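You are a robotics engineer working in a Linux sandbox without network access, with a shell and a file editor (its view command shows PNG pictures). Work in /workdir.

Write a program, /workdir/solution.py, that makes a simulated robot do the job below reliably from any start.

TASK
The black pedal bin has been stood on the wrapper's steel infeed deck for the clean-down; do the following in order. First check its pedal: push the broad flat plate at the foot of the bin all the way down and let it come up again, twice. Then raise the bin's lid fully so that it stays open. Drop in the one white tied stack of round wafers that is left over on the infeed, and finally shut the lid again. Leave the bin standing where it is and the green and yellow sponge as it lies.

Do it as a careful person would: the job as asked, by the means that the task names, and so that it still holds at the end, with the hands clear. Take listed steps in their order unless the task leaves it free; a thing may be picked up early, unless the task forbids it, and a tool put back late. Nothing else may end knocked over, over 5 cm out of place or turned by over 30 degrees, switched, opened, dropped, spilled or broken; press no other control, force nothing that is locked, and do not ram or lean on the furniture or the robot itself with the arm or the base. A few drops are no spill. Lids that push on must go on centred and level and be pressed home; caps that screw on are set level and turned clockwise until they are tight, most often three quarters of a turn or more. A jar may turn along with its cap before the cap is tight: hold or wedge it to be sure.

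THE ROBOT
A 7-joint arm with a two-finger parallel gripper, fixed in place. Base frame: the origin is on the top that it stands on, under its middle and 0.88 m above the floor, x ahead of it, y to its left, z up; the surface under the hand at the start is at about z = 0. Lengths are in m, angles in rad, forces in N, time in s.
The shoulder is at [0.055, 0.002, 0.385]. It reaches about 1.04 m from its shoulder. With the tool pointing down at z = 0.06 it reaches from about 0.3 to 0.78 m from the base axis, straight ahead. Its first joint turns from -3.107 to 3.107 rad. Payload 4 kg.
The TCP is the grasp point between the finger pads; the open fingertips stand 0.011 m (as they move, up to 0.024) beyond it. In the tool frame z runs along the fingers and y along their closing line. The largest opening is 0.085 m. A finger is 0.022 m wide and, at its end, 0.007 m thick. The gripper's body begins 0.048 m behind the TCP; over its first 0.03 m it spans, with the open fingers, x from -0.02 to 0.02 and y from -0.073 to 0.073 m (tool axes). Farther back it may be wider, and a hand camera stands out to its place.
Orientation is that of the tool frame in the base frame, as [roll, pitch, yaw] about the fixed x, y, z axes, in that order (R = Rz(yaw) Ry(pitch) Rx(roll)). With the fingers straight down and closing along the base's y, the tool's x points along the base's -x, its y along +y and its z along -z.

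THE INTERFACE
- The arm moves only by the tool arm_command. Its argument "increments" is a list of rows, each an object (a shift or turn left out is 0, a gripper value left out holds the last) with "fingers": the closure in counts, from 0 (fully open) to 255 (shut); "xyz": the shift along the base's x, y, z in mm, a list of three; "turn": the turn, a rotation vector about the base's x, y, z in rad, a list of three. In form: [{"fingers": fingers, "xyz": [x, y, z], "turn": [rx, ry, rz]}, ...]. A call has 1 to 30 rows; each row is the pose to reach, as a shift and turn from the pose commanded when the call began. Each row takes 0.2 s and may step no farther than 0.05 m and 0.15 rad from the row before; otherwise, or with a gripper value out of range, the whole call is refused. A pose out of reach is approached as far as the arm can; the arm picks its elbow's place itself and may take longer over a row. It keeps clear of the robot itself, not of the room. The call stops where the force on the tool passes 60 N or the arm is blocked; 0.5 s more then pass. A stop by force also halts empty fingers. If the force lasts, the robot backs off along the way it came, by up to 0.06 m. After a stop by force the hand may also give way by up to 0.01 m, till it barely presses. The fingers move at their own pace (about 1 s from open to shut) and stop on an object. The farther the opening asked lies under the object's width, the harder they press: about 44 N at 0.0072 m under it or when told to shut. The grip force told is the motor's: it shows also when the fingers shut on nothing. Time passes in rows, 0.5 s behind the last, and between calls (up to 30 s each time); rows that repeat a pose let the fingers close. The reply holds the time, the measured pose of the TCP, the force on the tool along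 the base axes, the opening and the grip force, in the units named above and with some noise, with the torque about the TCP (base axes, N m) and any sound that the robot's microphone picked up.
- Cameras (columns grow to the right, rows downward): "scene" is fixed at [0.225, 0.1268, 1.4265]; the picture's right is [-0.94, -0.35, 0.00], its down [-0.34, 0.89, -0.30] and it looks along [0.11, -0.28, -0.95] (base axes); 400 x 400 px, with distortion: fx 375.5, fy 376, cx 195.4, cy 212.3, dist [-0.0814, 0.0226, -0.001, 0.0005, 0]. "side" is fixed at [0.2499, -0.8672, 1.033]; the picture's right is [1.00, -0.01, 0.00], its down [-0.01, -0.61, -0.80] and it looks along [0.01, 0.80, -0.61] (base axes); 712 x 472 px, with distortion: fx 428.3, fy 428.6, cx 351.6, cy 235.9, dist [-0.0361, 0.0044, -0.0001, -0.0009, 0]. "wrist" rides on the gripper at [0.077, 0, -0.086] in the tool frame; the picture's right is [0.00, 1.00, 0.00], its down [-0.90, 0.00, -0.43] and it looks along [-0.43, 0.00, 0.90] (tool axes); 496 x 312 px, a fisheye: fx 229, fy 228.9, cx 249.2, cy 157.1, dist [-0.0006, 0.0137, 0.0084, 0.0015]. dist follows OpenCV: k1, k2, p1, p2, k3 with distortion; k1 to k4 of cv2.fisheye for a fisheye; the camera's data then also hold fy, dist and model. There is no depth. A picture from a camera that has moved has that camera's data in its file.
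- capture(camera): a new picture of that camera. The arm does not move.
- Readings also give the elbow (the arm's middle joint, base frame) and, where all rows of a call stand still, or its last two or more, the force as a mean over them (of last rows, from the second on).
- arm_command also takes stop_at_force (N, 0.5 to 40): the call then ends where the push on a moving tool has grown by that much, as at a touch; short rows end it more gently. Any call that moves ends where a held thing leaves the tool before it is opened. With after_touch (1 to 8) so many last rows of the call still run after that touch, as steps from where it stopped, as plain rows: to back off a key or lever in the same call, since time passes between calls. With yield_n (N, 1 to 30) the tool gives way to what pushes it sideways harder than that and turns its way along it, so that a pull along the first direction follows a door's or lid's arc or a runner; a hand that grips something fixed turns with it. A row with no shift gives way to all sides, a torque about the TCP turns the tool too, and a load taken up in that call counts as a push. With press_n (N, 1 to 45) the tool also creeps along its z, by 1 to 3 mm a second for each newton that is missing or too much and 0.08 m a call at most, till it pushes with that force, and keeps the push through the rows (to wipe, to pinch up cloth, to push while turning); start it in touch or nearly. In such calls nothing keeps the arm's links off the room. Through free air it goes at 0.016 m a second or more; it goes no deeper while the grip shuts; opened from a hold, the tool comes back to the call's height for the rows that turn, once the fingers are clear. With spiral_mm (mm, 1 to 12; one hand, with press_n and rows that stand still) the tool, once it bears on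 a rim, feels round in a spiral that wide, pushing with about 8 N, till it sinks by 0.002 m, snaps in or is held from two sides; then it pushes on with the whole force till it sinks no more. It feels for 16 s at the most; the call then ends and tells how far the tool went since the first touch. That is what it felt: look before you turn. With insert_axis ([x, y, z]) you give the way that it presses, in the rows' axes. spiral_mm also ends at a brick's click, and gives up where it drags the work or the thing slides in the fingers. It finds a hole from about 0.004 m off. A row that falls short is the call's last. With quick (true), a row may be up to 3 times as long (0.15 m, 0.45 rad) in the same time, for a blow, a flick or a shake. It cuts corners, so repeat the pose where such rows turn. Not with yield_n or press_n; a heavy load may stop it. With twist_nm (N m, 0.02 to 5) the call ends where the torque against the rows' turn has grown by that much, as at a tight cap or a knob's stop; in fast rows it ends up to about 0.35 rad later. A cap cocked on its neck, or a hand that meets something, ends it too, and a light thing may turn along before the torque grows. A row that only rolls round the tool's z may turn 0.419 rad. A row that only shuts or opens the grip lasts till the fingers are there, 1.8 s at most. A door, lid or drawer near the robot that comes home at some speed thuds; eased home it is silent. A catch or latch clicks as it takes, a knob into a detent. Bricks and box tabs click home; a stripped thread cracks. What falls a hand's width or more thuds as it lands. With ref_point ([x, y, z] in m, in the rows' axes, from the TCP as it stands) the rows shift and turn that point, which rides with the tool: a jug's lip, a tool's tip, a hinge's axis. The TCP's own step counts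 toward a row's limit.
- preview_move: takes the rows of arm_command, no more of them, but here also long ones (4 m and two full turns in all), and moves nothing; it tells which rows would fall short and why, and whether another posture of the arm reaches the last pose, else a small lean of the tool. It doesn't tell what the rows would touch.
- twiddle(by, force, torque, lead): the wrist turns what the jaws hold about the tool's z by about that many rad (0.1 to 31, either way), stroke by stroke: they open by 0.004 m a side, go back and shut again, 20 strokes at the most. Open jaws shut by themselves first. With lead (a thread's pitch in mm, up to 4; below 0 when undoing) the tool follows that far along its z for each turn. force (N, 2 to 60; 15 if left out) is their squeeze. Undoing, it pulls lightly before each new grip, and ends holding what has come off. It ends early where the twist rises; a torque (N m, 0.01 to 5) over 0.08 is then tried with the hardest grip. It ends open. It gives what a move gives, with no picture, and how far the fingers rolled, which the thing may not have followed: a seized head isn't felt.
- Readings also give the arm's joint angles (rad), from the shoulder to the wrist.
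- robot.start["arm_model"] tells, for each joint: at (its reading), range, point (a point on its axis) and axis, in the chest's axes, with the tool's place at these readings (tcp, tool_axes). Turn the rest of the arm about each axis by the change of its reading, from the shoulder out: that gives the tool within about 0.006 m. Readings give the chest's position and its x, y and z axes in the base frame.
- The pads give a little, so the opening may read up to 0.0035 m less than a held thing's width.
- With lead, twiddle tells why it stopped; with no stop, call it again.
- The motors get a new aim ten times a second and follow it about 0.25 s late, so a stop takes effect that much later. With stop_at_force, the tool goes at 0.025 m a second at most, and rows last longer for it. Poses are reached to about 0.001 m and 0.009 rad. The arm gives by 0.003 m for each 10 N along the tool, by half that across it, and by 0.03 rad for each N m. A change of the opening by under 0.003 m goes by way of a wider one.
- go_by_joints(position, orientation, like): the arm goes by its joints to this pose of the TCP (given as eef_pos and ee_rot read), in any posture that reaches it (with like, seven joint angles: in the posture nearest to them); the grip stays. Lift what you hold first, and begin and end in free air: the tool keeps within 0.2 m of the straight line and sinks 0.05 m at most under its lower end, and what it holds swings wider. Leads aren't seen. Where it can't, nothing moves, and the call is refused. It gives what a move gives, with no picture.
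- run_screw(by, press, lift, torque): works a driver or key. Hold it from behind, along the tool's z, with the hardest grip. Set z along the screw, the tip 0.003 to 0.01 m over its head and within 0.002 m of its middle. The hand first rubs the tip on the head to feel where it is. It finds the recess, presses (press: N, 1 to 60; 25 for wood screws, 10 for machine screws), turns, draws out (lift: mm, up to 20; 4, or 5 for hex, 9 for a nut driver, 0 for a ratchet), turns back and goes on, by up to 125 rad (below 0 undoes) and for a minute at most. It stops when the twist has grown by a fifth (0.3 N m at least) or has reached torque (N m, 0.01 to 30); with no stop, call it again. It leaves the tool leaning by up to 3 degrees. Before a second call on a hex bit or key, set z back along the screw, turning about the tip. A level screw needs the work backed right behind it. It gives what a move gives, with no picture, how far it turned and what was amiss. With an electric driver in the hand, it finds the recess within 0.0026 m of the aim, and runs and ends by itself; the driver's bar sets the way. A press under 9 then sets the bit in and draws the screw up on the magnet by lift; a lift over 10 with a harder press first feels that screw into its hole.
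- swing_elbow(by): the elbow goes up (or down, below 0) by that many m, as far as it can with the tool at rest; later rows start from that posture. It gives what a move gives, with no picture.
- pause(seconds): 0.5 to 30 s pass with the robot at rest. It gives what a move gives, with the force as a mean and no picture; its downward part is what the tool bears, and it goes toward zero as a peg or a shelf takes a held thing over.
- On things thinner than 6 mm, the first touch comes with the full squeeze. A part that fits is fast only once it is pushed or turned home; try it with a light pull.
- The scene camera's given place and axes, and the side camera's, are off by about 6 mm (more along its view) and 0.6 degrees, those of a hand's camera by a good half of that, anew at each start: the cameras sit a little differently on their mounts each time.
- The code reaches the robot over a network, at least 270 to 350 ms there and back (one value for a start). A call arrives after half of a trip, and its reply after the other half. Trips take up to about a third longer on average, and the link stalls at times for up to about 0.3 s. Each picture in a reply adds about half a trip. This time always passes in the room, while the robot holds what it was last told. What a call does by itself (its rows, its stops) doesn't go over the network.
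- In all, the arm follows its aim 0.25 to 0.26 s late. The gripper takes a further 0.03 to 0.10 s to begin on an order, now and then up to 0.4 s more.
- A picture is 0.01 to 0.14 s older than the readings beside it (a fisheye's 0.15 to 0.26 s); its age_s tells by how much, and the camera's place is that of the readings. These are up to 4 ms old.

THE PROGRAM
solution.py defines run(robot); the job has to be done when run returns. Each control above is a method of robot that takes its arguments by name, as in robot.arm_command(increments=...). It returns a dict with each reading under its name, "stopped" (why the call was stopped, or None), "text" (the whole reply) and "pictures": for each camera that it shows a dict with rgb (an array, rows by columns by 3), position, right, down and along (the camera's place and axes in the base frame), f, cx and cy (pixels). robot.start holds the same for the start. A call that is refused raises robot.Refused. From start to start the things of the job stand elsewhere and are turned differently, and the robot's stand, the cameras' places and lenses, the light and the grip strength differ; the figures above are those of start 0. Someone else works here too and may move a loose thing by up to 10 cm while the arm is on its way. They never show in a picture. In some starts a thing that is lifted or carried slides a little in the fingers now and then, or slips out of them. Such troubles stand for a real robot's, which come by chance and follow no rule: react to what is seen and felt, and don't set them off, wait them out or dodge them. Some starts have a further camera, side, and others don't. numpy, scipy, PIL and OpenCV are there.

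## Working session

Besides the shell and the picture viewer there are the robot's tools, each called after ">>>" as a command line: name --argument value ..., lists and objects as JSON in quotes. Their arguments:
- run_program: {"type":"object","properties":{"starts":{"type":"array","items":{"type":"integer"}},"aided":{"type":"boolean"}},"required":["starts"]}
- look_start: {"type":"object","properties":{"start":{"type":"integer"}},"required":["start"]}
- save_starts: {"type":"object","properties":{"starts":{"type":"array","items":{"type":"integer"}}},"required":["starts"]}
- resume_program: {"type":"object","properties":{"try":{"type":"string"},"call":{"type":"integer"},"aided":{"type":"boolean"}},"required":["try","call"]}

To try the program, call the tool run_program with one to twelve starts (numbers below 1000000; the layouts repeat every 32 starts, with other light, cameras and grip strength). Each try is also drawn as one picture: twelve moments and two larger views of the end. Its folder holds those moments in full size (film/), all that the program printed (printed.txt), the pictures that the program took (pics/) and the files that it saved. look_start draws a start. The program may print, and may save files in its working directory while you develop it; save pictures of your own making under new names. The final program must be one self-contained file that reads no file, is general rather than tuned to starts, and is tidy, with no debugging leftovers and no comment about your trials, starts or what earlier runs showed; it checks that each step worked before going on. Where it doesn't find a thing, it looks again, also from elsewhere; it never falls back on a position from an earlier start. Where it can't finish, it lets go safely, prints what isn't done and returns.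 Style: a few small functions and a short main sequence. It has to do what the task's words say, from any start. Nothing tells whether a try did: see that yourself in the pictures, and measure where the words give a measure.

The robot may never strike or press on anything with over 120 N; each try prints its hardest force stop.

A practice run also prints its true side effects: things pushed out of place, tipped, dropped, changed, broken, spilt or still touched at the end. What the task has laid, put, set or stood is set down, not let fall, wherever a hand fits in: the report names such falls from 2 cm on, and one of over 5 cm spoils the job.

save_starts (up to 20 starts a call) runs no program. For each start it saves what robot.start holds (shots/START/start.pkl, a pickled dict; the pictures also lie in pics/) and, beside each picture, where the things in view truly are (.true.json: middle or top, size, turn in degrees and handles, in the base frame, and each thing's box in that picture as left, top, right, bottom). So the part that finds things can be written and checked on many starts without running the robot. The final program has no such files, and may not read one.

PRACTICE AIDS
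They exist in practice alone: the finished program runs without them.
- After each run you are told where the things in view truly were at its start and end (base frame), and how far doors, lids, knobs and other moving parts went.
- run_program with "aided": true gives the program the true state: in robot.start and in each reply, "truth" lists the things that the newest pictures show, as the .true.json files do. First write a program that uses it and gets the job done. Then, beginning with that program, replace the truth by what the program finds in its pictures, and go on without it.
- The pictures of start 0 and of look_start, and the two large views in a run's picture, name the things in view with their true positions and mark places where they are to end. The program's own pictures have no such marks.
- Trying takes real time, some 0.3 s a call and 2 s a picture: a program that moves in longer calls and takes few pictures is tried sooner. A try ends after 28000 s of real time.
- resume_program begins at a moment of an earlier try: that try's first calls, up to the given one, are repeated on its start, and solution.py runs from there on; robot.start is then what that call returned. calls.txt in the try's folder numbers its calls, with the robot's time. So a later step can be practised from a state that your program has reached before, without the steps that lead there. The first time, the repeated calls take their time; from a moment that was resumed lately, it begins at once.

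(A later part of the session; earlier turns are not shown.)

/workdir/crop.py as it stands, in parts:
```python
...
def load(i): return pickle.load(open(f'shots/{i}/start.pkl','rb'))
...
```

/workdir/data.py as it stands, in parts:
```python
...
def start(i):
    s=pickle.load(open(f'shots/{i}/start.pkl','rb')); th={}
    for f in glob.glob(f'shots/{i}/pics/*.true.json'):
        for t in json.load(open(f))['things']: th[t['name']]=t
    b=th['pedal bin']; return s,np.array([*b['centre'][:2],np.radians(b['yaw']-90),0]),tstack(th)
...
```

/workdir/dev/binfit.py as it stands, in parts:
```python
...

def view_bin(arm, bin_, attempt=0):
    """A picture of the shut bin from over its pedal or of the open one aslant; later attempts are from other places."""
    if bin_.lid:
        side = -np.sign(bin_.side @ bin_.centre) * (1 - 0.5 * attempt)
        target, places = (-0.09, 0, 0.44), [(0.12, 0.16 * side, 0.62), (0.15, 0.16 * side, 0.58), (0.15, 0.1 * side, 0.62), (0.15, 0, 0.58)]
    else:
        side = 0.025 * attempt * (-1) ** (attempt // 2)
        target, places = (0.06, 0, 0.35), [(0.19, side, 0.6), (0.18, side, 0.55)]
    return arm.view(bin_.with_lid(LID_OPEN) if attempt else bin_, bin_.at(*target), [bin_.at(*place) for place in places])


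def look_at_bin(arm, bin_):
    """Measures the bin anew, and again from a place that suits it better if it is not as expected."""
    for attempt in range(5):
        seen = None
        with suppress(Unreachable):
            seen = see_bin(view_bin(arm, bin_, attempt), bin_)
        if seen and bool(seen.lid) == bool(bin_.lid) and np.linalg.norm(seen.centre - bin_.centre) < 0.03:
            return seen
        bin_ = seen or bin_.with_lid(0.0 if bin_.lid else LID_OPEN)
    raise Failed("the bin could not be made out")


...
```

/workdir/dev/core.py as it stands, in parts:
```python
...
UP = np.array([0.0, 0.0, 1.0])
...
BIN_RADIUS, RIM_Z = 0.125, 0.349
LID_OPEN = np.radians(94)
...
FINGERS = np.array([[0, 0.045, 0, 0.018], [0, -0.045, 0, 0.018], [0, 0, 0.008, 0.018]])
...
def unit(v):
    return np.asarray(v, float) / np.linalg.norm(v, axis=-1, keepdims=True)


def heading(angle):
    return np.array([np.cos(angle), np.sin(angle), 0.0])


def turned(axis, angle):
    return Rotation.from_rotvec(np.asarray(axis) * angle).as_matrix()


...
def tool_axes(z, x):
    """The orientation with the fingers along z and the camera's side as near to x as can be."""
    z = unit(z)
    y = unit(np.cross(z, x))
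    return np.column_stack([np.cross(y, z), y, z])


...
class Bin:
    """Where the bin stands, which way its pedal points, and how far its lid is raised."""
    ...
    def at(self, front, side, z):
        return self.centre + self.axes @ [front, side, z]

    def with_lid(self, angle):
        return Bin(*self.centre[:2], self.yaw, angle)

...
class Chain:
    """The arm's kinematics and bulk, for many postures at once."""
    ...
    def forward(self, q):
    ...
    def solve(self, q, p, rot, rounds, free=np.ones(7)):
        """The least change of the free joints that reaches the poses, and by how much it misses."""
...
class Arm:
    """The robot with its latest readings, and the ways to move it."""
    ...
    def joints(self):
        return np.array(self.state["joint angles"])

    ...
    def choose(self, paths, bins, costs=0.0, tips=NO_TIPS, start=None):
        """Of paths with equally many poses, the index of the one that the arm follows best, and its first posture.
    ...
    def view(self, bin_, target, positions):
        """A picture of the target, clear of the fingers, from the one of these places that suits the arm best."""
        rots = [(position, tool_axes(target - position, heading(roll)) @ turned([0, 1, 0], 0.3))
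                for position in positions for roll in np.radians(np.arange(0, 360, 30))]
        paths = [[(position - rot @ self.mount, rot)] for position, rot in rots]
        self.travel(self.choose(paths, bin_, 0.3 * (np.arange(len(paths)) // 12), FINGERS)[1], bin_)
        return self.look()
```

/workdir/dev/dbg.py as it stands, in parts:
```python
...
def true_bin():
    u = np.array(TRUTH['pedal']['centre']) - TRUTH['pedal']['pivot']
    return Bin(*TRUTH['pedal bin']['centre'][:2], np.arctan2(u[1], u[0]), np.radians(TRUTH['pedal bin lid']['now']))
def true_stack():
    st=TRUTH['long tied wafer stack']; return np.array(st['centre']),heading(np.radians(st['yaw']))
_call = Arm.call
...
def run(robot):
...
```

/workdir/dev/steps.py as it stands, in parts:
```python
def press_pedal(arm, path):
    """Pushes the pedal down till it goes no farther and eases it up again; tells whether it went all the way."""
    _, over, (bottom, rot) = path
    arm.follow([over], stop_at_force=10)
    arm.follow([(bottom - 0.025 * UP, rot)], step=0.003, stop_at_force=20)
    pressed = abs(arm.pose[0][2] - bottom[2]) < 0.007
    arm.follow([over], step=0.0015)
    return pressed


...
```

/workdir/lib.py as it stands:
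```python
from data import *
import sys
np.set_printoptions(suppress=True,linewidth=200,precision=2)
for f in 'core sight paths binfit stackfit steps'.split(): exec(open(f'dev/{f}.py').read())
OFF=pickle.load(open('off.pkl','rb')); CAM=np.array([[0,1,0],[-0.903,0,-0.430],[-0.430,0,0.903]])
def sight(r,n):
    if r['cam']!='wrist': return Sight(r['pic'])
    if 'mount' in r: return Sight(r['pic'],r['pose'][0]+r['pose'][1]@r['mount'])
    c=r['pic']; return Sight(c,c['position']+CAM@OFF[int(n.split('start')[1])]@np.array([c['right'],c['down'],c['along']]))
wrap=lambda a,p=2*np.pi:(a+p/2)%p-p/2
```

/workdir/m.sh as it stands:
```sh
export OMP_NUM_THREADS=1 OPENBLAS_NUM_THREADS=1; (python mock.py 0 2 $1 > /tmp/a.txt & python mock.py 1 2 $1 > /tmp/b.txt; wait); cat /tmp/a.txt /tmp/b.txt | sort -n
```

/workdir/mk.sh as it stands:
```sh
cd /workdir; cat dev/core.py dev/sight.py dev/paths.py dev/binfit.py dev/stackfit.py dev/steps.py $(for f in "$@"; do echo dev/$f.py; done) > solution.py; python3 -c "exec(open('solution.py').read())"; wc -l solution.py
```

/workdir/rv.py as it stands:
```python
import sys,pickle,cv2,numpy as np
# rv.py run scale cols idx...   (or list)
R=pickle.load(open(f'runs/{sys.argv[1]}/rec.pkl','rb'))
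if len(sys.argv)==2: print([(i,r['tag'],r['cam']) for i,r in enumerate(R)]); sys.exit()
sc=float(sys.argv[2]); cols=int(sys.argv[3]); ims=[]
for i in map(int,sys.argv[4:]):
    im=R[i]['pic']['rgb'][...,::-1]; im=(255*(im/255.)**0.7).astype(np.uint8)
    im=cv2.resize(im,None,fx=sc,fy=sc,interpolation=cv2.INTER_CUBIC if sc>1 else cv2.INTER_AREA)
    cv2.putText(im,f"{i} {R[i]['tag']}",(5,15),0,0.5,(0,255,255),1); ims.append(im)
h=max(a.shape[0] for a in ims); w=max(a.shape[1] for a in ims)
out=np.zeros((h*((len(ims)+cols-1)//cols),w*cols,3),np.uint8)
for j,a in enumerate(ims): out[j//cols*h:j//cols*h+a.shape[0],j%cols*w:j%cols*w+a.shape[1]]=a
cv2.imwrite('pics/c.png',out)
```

```bash
cd /workdir && grep -v '^go_by\|^pause' runs/011_start54/log.txt | cut -c1-170; python3 rv.py 011_start54; python3 rv.py 011_start54 1.2 3 0 1 2 3 4 5
```

```text
=> climb (array([ 0.077,  0.   , -0.083]), np.float64(0.74))
== find_bin
  pic 0 wrist {'n lid': -0.0, 'stack': [0.707, 0.156, 0.037]}
=> climb (array([ 0.552, -0.405,  0.   ,  0.   ]), np.float64(0.85))
== find_front
=> climb (array([ 0.555, -0.399,  0.   ,  0.   ]), np.float64(0.83))
=> climb (array([ 0.551, -0.413,  0.   ,  0.   ]), np.float64(0.58))
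=> climb (array([ 0.552, -0.405,  0.   ,  0.   ]), np.float64(0.85))
  pic 1 wrist {'n lid': -0.0, 'stack': [0.707, 0.156, 0.037]}
== see_bin
=> climb (array([ 0.544, -0.426,  1.166,  1.719]), np.float64(0.19))
=> climb (array([ 0.553, -0.403,  0.91 ,  0.   ]), np.float64(0.39))
=> see_bin None
  pic 2 wrist {'n lid': -0.0, 'stack': [0.707, 0.156, 0.037]}
== see_bin
=> climb (array([ 0.526, -0.416,  0.828,  1.766]), np.float64(0.21))
=> climb (array([ 0.552, -0.403,  0.651,  0.   ]), np.float64(0.37))
=> see_bin None
  pic 3 wrist {'n lid': -0.0, 'stack': [0.707, 0.156, 0.037]}
== see_bin
=> climb (array([ 0.57 , -0.417,  2.409,  1.69 ]), np.float64(0.16))
=> climb (array([ 0.552, -0.401,  2.343,  0.   ]), np.float64(0.35))
=> see_bin None
=> find_front None
  pic 4 wrist {'n lid': -0.0, 'stack': [0.707, 0.156, 0.037]}
=> climb (array([0.42 , 0.525, 0.   , 0.   ]), np.float64(0.17))
  pic 5 scene {'n lid': -0.0, 'stack': [0.707, 0.156, 0.037]}
  pic 6 side {'n lid': -0.0, 'stack': [0.707, 0.156, 0.037]}
  pic 7 wrist {'n lid': -0.0, 'stack': [0.707, 0.156, 0.037]}
  pic 8 wrist {'n lid': -0.0, 'stack': [0.707, 0.156, 0.037]}
=> climb (array([ 0.553, -0.404,  0.   ,  0.   ]), np.float64(0.85))
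== find_front
=> climb (array([ 0.555, -0.399,  0.   ,  0.   ]), np.float64(0.87))
=> climb (array([ 0.552, -0.414,  0.   ,  0.   ]), np.float64(0.6))
=> climb (array([ 0.517, -0.44 ,  0.   ,  0.   ]), np.float64(0.0))
=> climb (array([ 0.553, -0.404,  0.   ,  0.   ]), np.float64(0.85))
  pic 9 wrist {'n lid': -0.0, 'stack': [0.707, 0.156, 0.037]}
== see_bin
=> climb (array([ 0.528, -0.416,  0.848,  1.719]), np.float64(0.21))
=> climb (array([ 0.552, -0.403,  0.646,  0.   ]), np.float64(0.35))
=> see_bin None
  pic 10 wrist {'n lid': -0.0, 'stack': [0.707, 0.156, 0.037]}
== see_bin
=> climb (array([ 0.541, -0.419,  1.032,  1.639]), np.float64(0.21))
=> climb (array([ 0.561, -0.389,  1.017,  0.   ]), np.float64(0.23))
=> see_bin None
=> find_front None
  pic 11 wrist {'n lid': -0.0, 'stack': [0.707, 0.156, 0.037]}
=> climb (array([ 0.864, -0.096,  0.   ,  0.   ]), np.float64(0.13))
  pic 12 scene {'n lid': -0.0, 'stack': [0.707, 0.156, 0.037]}
  pic 13 side {'n lid': -0.0, 'stack': [0.707, 0.156, 0.037]}
  pic 14 wrist {'n lid': -0.0, 'stack': [0.707, 0.156, 0.037]}
FAILED find_bin the bin was not found
[(0, 'find_bin', 'wrist'), (1, 'find_front', 'wrist'), (2, 'see_bin', 'wrist'), (3, 'see_bin', 'wrist'), (4, 'see_bin', 'wrist'), (5, 'see_bin', 'scene'), (6, 'see_bin', 'side'), (7, 'see_bin', 'wrist'), (8, 'see_bin', 'wrist'), (9, 'find_front', 'wrist'), (10, 'see_bin', 'wrist'), (11, 'see_bin', 'wrist'), (12, 'see_bin', 'scene'), (13, 'see_bin', 'side'), (14, 'see_bin', 'wrist')]
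```

View /workdir/pics/c.png

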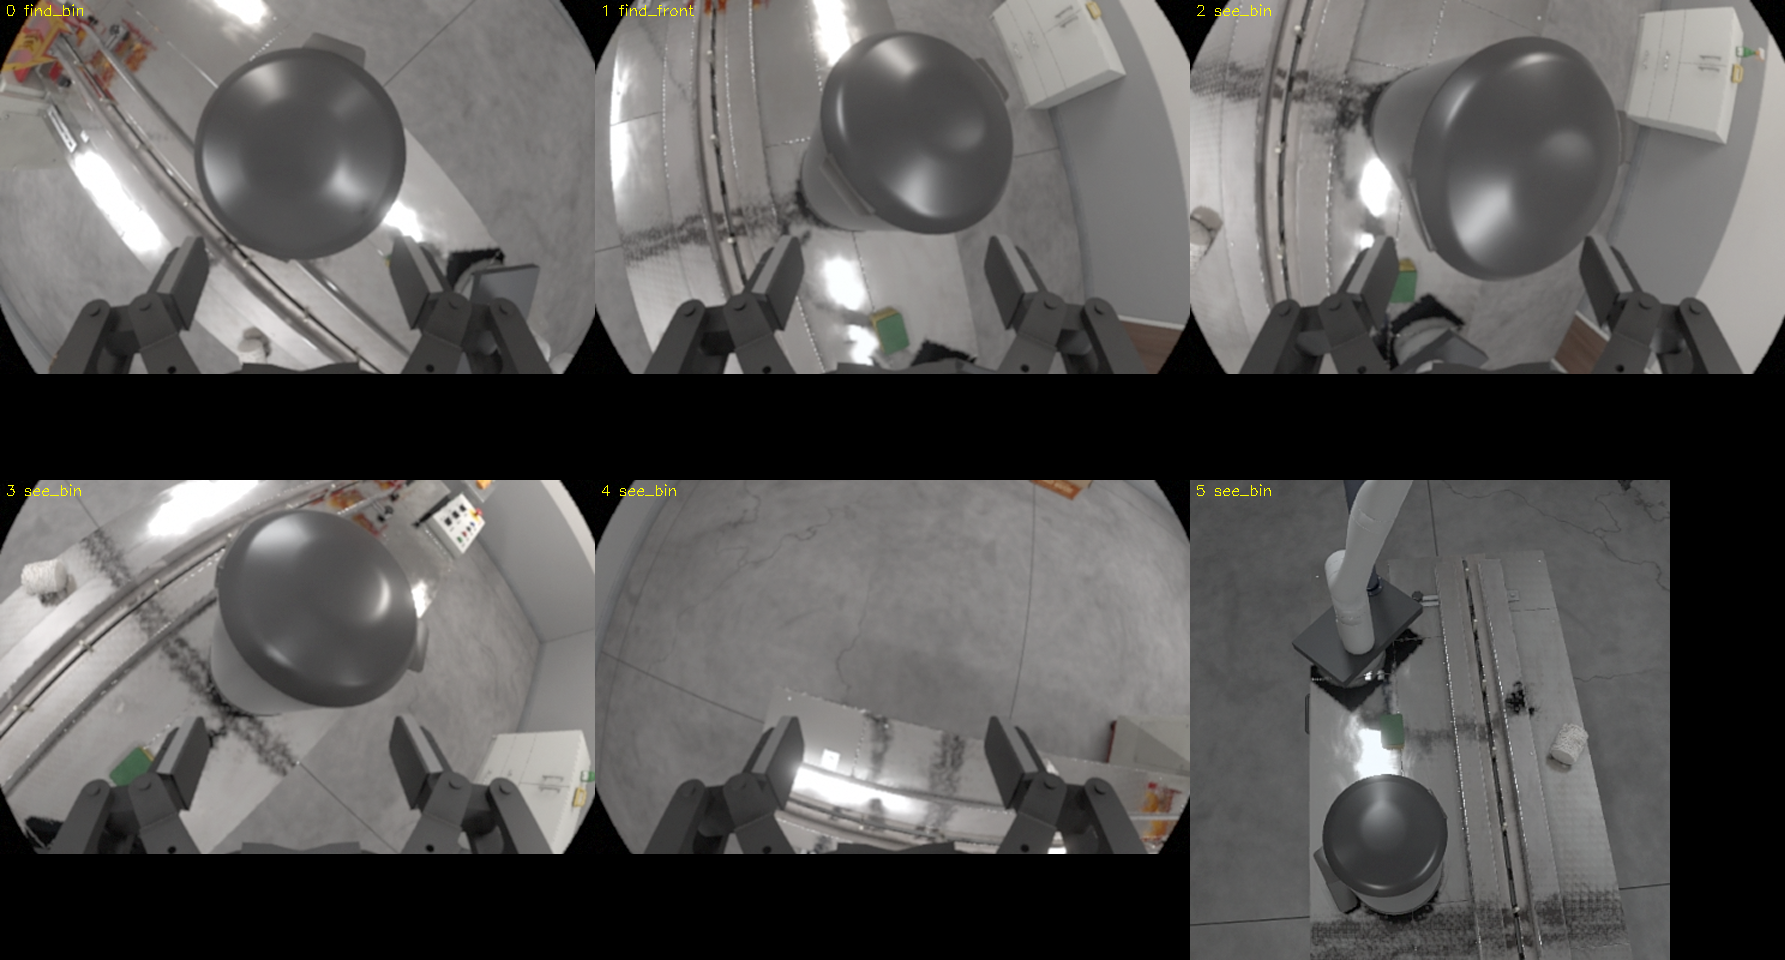

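```bash
cd /workdir && cat > t21.py <<'EOF'
from lib import *
class R: pass
def mkarm(i):
    s,b,t=start(i); r=R(); r.start=s; a=Arm.__new__(Arm); a.robot=r; a.state=s; a.chain=Chain(s); a.mount=np.array([0.0769,0,-0.0867]); return a,Bin(*b),t
def nview(a,b,target,pos,aim):
    P=[]
    for roll in np.radians(np.arange(0,360,30)):
        rot=tool_axes(target-pos,heading(roll))@turned([0,1,0],aim); P.append([(pos-rot@a.mount,rot)])
    n=0
    for p in P:
        try: a.choose([p],b,0,FINGERS); n+=1
        except Unreachable: pass
    return n
if __name__=='__main__':
  for i in (22,7,12,8,30):
    a,b,t=mkarm(i)
    print(i,[(aim,[nview(a,b,b.at(u,0,0.35),b.at(*p),aim) for p in ((0.19,0,0.6),(0.18,0,0.55),(0.18,0.08,0.58),(0.18,-0.08,0.58),(0.15,0,0.58))]) for aim,u in ((0.3,0.06),(0.444,0.08),(0.3,0.1))])
EOF
python3 t21.py
```

```text
22 [(0.3, [0, 0, 0, 5, 2]), (0.444, [1, 2, 0, 6, 4]), (0.3, [0, 2, 0, 5, 2])]
7 [(0.3, [0, 3, 0, 6, 3]), (0.444, [3, 3, 0, 6, 3]), (0.3, [1, 3, 0, 6, 3])]
12 [(0.3, [0, 0, 0, 5, 1]), (0.444, [1, 3, 0, 5, 3]), (0.3, [0, 1, 0, 5, 2])]
8 [(0.3, [7, 7, 3, 12, 7]), (0.444, [7, 7, 3, 11, 7]), (0.3, [6, 7, 2, 12, 6])]
30 [(0.3, [12, 12, 9, 12, 12]), (0.444, [11, 12, 7, 12, 9]), (0.3, [12, 12, 7, 12, 11])]
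```

```bash
cd /workdir && python3 - <<'EOF'
s=open('dev/binfit.py').read()
a=s.index('def view_bin'); b=s.index('def look_at_bin')
s=s[:a]+'''def view_bin(arm, bin_, attempt=0):
    """A picture of the shut bin from over its pedal or of the open one aslant; later attempts favour other places."""
    if bin_.lid:
        target, places = (-0.09, 0, 0.44), [(0.12, 0.16, 0.62), (0.15, 0.16, 0.58), (0.15, 0.1, 0.62), (0.15, 0, 0.58)]
    else:
        target, places = (0.07, 0, 0.35), [(0.19, 0, 0.6), (0.18, 0, 0.55), (0.18, 0.06, 0.58), (0.16, 0.11, 0.56)]
    nearer = -np.sign(bin_.side @ bin_.centre)
    positions = [bin_.at(front, nearer * side, z) for front, side, z in np.roll(places, -attempt, 0)]
    return arm.view(bin_.with_lid(LID_OPEN) if attempt else bin_, bin_.at(*target), positions)


'''+s[b:]
open('dev/binfit.py','w').write(s)
EOF
cat > mock.py <<'EOF'
import pickle,json,glob,time,sys,io,contextlib
for f in 'core sight paths binfit stackfit steps'.split(): exec(open(f'dev/{f}.py').read())
class Refused(Exception): pass
W={}; NOTE=[]
Sight=lambda *a:None
camera_mount=lambda *a:np.array([0.0769,0,-0.0867])
def see_bin(s,g): return W['bin']
def see_stack(s,p,k=None):
    c,a=W['stack']; return c,(-a if k and a@k[1]<0 else a)
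def spot_stack(s,b): return [W['stack'][0]]
def find_bin(arm):
    guess=W['bin']; arm.view(guess, guess.at(0, 0, RIM_Z), [guess.centre - back * unit(guess.centre) + 0.66 * UP for back in (0.03, 0.09, 0.15)])
    view_bin(arm,guess); return guess
search=lambda *a:(None,2)
_choose=Arm.choose
def choose(self,paths,*a,**k):
    who=sys._getframe(1).f_code.co_name; who=sys._getframe(2).f_code.co_name if who=='view' else who
    try: r=_choose(self,paths,*a,**k)
    except Unreachable: NOTE.append('X'+who); raise
    if len(paths[0])==1 and r[0]>=12: NOTE.append(f'{who}:{r[0]//12}')
    return r
Arm.choose=choose
class Mock:
    Refused=Refused
    def __init__(s,i,rng=None):
        s.start=pickle.load(open(f'shots/{i}/start.pkl','rb')); s.chain=Chain(s.start); s.q=np.array(s.start['joint angles'])
        th={}
        for f in glob.glob(f'shots/{i}/pics/*.true.json'):
            for t in json.load(open(f))['things']: th[t['name']]=t
        t=th['long tied wafer stack']; c=np.array(t['centre']); yaw=np.radians(t['yaw']); b=th['pedal bin']; e=np.zeros(3)
        if rng is not None:
            c=c+rng.uniform(0,0.1)*heading(rng.uniform(0,6.28)); yaw=rng.uniform(-3.14,3.14); e=rng.normal(size=3)*[0.002,0.002,0.015]
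        W['stack']=(c,heading(yaw)); W['bin']=Bin(*(np.r_[b['centre'][:2],np.radians(b['yaw']-90)]+e))
        s.t=0; s.legs=0; s.stopped=None
    def rep(s):
        p,r,_,_=s.chain.forward(s.q[None]); st,s.stopped=s.stopped,None
        return dict(t=s.t,eef_pos=p[0].tolist(),ee_rot=Rotation.from_matrix(r[0]).as_euler('xyz').tolist(),stopped=st,ft_force=[0,0,0],finger_gap=0.075,grasp_force=0,pictures=dict(wrist=0,scene=0,side=0),**{'joint angles':s.q.tolist()})
    def arm_command(s,increments,**k):
        p,r,_,_=s.chain.forward(s.q[None])
        if k.get('stop_at_force')==20: increments=increments[:-8]; s.stopped='force'
        if k.get('stop_at_force')==5: W['bin']=W['bin'].with_lid(LID_OPEN-W['bin'].lid)
        for row in increments:
            if 'xyz' in row: s.q=s.chain.solve(s.q[None],p+np.array(row['xyz'])/1000,Rotation.from_rotvec(row['turn']).as_matrix()@r,3)[0][0]
        return s.rep()
    def go_by_joints(s,position,orientation,like): s.t+=np.abs(s.q-like).max(); s.legs+=1; s.q=np.array(like); return s.rep()
    def pause(s,seconds): return s.rep()
    def capture(s,camera): return s.rep()
if __name__=='__main__':
  for i in range(int(sys.argv[1]),32,int(sys.argv[2])):
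    r=Mock(i,np.random.default_rng(i+int(sys.argv[3])) if len(sys.argv)>3 else None); t0=time.time(); out=io.StringIO(); NOTE.clear()
    with contextlib.redirect_stdout(out): run(r)
    if NOTE or out.getvalue(): print(i,round(time.time()-t0),round(r.t,1),r.legs,'r%.2f'%np.hypot(*W['stack'][0][:2]),NOTE,out.getvalue().strip(),flush=True)
EOF
time sh m.sh; time sh m.sh 100
```

```text
7 9 12.3 26 r0.70 ['view_bin:1', 'view_bin:1', 'view_bin:1'] 
12 9 14.5 26 r0.74 ['view_bin:2', 'view_bin:2', 'view_bin:2'] 
22 8 13.1 26 r0.72 ['view_bin:2', 'view_bin:2', 'view_bin:2'] 
7 10 12.8 26 r0.67 ['view_bin:1', 'view_bin:1', 'view_bin:1'] 
12 10 13.8 26 r0.73 ['view_bin:2', 'view_bin:2', 'view_bin:2'] 
18 6 19.2 26 r0.99 ['find_stack:1', 'Xplan_grasp'] Not done: drop in the stack, shut the lid (the arm has no clear way to that place)
22 7 14.0 27 r0.78 ['view_bin:2', 'view_bin:2', 'view_bin:2'] 
real	2m10.968s
user	3m54.337s
sys	0m14.710s

real	2m9.438s
user	3m45.915s
sys	0m14.659s
```

```bash
cd /workdir && for s in 32 39; do echo; sed -n '/== find_stack/,/=> stack_in_bin/p' runs/011_start$s/log.txt | grep -v '^go_by\|^pause\|^== ' | sed 's/ q \[[^]]*\]//; s/np.float64//; s/array//g' | cut -c1-190; done
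```

```text
  pic 4 wrist {'n lid': 94.0, 'stack': [0.689, 0.188, 0.037], ' rail': 0.0}
=> climb (([ 0.69 ,  0.189,  0.037, -0.083,  0.   ]), (1.88))
=> see_stack [([0.69  , 0.1886, 0.037 ]), ([ 1.  , -0.08,  0.  ]), 'err', ([1. , 0.6, 0. , 0.3])]
=> find_stack 
=> plan_grasp [ 0.  0. 57.]
=> plan_carry 
  pic 5 wrist {'n lid': 94.0, 'stack': [0.689, 0.188, 0.037], ' rail': 0.0}
=> climb (([ 0.686,  0.189,  0.038, -0.108,  0.   ]), (1.42))
=> climb (([ 0.686,  0.189,  0.037, -0.094,  0.   ]), (1.41))
=> see_stack [([0.686 , 0.1886, 0.037 ]), ([ 1.  , -0.09,  0.  ]), 'err', ([-3. ,  0.3,  0. ,  0.4])]
arm_co t 142.9 p [0.6856, 0.1887, 0.1266] F [-0.3, 0.1, -0.3]  gap 0.0844 0.0   
arm_co t 147.3 p [0.6871, 0.1884, 0.0367] F [1.5, -0.2, -0.3]  gap 0.0844 0.1   
arm_co t 149.3 p [0.687, 0.1884, 0.0372] F [0.0, -0.3, 0.0]  gap 0.0744 25.5   
arm_co t 152.0 p [0.6854, 0.1895, 0.1239] F [-0.3, -0.5, 0.4]  gap 0.0 21.2 stopped in row 9: the held thing left the too  
=> pick_stack False
arm_co t 154.1 p [0.6848, 0.1893, 0.1229] F [0.4, -0.3, -0.2]  gap 0.0851 0.2   
  pic 6 wrist {'n lid': 94.0, 'stack': [0.691, 0.184, 0.038], ' rail': 0.0}
=> climb (([ 0.693,  0.185,  0.037, -0.093,  0.   ]), (1.98))
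=> see_stack [([0.6927, 0.1848, 0.037 ]), ([ 1.  , -0.09,  0.  ]), 'err', ([ 1.7,  0.9, -1. ,  0.3])]
=> find_stack 
=> plan_grasp [ 0.  0. 57.]
=> plan_carry 
  pic 7 wrist {'n lid': 94.0, 'stack': [0.691, 0.184, 0.038], ' rail': 0.0}
=> climb (([ 0.692,  0.184,  0.041, -0.083,  0.   ]), (1.39))
=> climb (([ 0.692,  0.184,  0.037, -0.093,  0.   ]), (1.37))
=> see_stack [([0.692 , 0.1836, 0.037 ]), ([ 1.  , -0.09,  0.  ]), 'err', ([ 1. , -0.4, -1. ,  0.3])]
arm_co t 168.0 p [0.6923, 0.1834, 0.1271] F [0.6, -1.0, -0.1]  gap 0.0851 0.1   
arm_co t 172.4 p [0.6918, 0.1841, 0.0367] F [0.4, -0.9, -0.5]  gap 0.0851 0.0   
arm_co t 174.4 p [0.6918, 0.1844, 0.0366] F [0.1, -0.1, 0.0]  gap 0.075 25.5   
arm_co t 177.0 p [0.6911, 0.183, 0.1357] F [-0.1, 0.4, -1.2]  gap 0.075 26.1   
=> pick_stack True
arm_co t 183.9 p [0.537, 0.0261, 0.4319] F [-0.1, 0.0, -0.6]  gap 0.075 25.7   
arm_co t 190.7 p [0.3084, -0.2115, 0.4509] F [-0.1, 0.3, -0.7]  gap 0.075 25.9   
arm_co t 193.4 p [0.3113, -0.2302, 0.3113] F [-0.5, 0.0, -1.4]  gap 0.075 25.7   
arm_co t 194.7 p [0.3115, -0.2301, 0.3117] F [-0.4, -0.7, 0.1]  gap 0.0853 0.1  thud 
arm_co t 196.6 p [0.3084, -0.2298, 0.4494] F [-1.0, 0.7, 0.0]  gap 0.0853 0.1   
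=> carry_stack None
arm_co t 197.7 p [0.3086, -0.2299, 0.4489] F [-1.8, -0.4, 0.3]  gap 0.0853 0.1   
  pic 8 wrist {'n lid': 94.0, 'stack': [0.313, -0.23, 0.062], ' rail': 0.0}
=> climb (([ 0.314, -0.234,  0.062, -0.766,  0.   ]), (2.3))
=> stack_in_bin True

  pic 4 wrist {'n lid': 94.0, 'stack': [0.381, 0.584, 0.037], ' rail': 0.0}
=> climb (([0.383, 0.585, 0.037, 1.05 , 0.   ]), (1.76))
=> see_stack [([0.3825, 0.5852, 0.037 ]), ([0.5 , 0.87, 0.  ]), 'err', ([-1.8,  0.7,  0. ,  1.2])]
=> find_stack 
=> plan_grasp [ 0.  0. 57.]
=> plan_carry 
  pic 5 wrist {'n lid': 94.0, 'stack': [0.381, 0.584, 0.037], ' rail': 0.0}
=> climb (([0.382, 0.585, 0.037, 1.05 , 0.   ]), (1.32))
=> climb (([0.383, 0.585, 0.037, 1.031, 0.   ]), (1.33))
=> see_stack [([0.3825, 0.5852, 0.037 ]), ([0.51, 0.86, 0.  ]), 'err', ([-1.8,  0.7,  0. ,  0.1])]
arm_co t 131.2 p [0.3825, 0.5853, 0.1272] F [0.6, 0.3, 1.2]  gap 0.0849 0.1   
arm_co t 135.6 p [0.382, 0.5845, 0.0361] F [0.3, -0.5, 0.1]  gap 0.0849 0.0   
arm_co t 137.6 p [0.3825, 0.5847, 0.0369] F [-0.1, -0.3, -0.5]  gap 0.074 20.2   
arm_co t 140.2 p [0.382, 0.5849, 0.1365] F [0.1, 0.6, -0.5]  gap 0.074 20.4   
=> pick_stack True
arm_co t 147.1 p [0.4199, 0.1187, 0.1408] F [-0.6, -0.6, -0.1]  gap 0.074 20.4   
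arm_co t 150.9 p [0.4181, 0.1131, 0.4035] F [-0.2, 0.7, 0.5]  gap 0.0 16.1 stopped in row 15: the held thing left the to thud 
arm_co t 151.9 p [0.4175, 0.1132, 0.4022] F [0.5, 0.2, 0.4]  gap 0.0 15.6   
=> carry_stack None
arm_co t 153.9 p [0.4175, 0.1132, 0.4021] F [0.6, 0.4, 0.7]  gap 0.0851 0.1   
  pic 6 wrist {'n lid': 94.0, 'stack': [0.43, 0.108, 0.038], ' rail': 0.0}
=> climb (([0.428, 0.109, 0.037, 0.741, 0.   ]), (1.49))
=> see_stack [([0.4282, 0.1091, 0.037 ]), ([0.74, 0.68, 0.  ]), 'err', ([ 0.6, -2. , -1. ,  1.5])]
=> find_stack 
=> plan_grasp [ 0.  0. 57.]
=> plan_carry 
  pic 7 wrist {'n lid': 94.0, 'stack': [0.43, 0.108, 0.038], ' rail': 0.0}
=> climb (([0.433, 0.107, 0.037, 0.68 , 0.   ]), (1.15))
=> climb (([0.43 , 0.109, 0.037, 0.782, 0.   ]), (1.12))
=> see_stack [([0.4302, 0.1091, 0.037 ]), ([0.71, 0.7 , 0.  ]), 'err', ([-0.9, -0.6, -1. ,  0.8])]
arm_co t 176.2 p [0.4296, 0.1098, 0.1276] F [0.0, 0.5, 0.4]  gap 0.0851 0.2   
arm_co t 180.7 p [0.4296, 0.1089, 0.0365] F [0.4, 0.0, 0.3]  gap 0.0851 0.1   
arm_co t 182.7 p [0.4298, 0.1092, 0.0371] F [-0.2, 0.4, -0.4]  gap 0.0748 20.6   
arm_co t 185.3 p [0.4314, 0.1083, 0.1363] F [0.0, 0.0, -1.3]  gap 0.0748 20.8   
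=> pick_stack True
arm_co t 192.2 p [0.437, 0.0927, 0.4504] F [-0.4, 1.3, -1.0]  gap 0.0748 20.3   
arm_co t 197.5 p [0.7052, 0.0797, 0.3101] F [-0.2, 0.4, -0.5]  gap 0.0748 20.7   
arm_co t 198.7 p [0.7052, 0.0796, 0.3099] F [-1.0, -0.4, -1.3]  gap 0.0853 0.0  thud 
arm_co t 200.5 p [0.7039, 0.0793, 0.4504] F [-0.6, 0.0, -0.6]  gap 0.0853 0.0   
=> carry_stack None
arm_co t 201.6 p [0.7041, 0.0795, 0.4504] F [0.0, -0.5, 0.2]  gap 0.0853 0.1   
  pic 8 wrist {'n lid': 94.0, 'stack': [0.715, 0.078, 0.062], ' rail': 0.0}
=> climb (([0.718, 0.079, 0.062, 0.766, 0.   ]), (1.87))
=> stack_in_bin True
```

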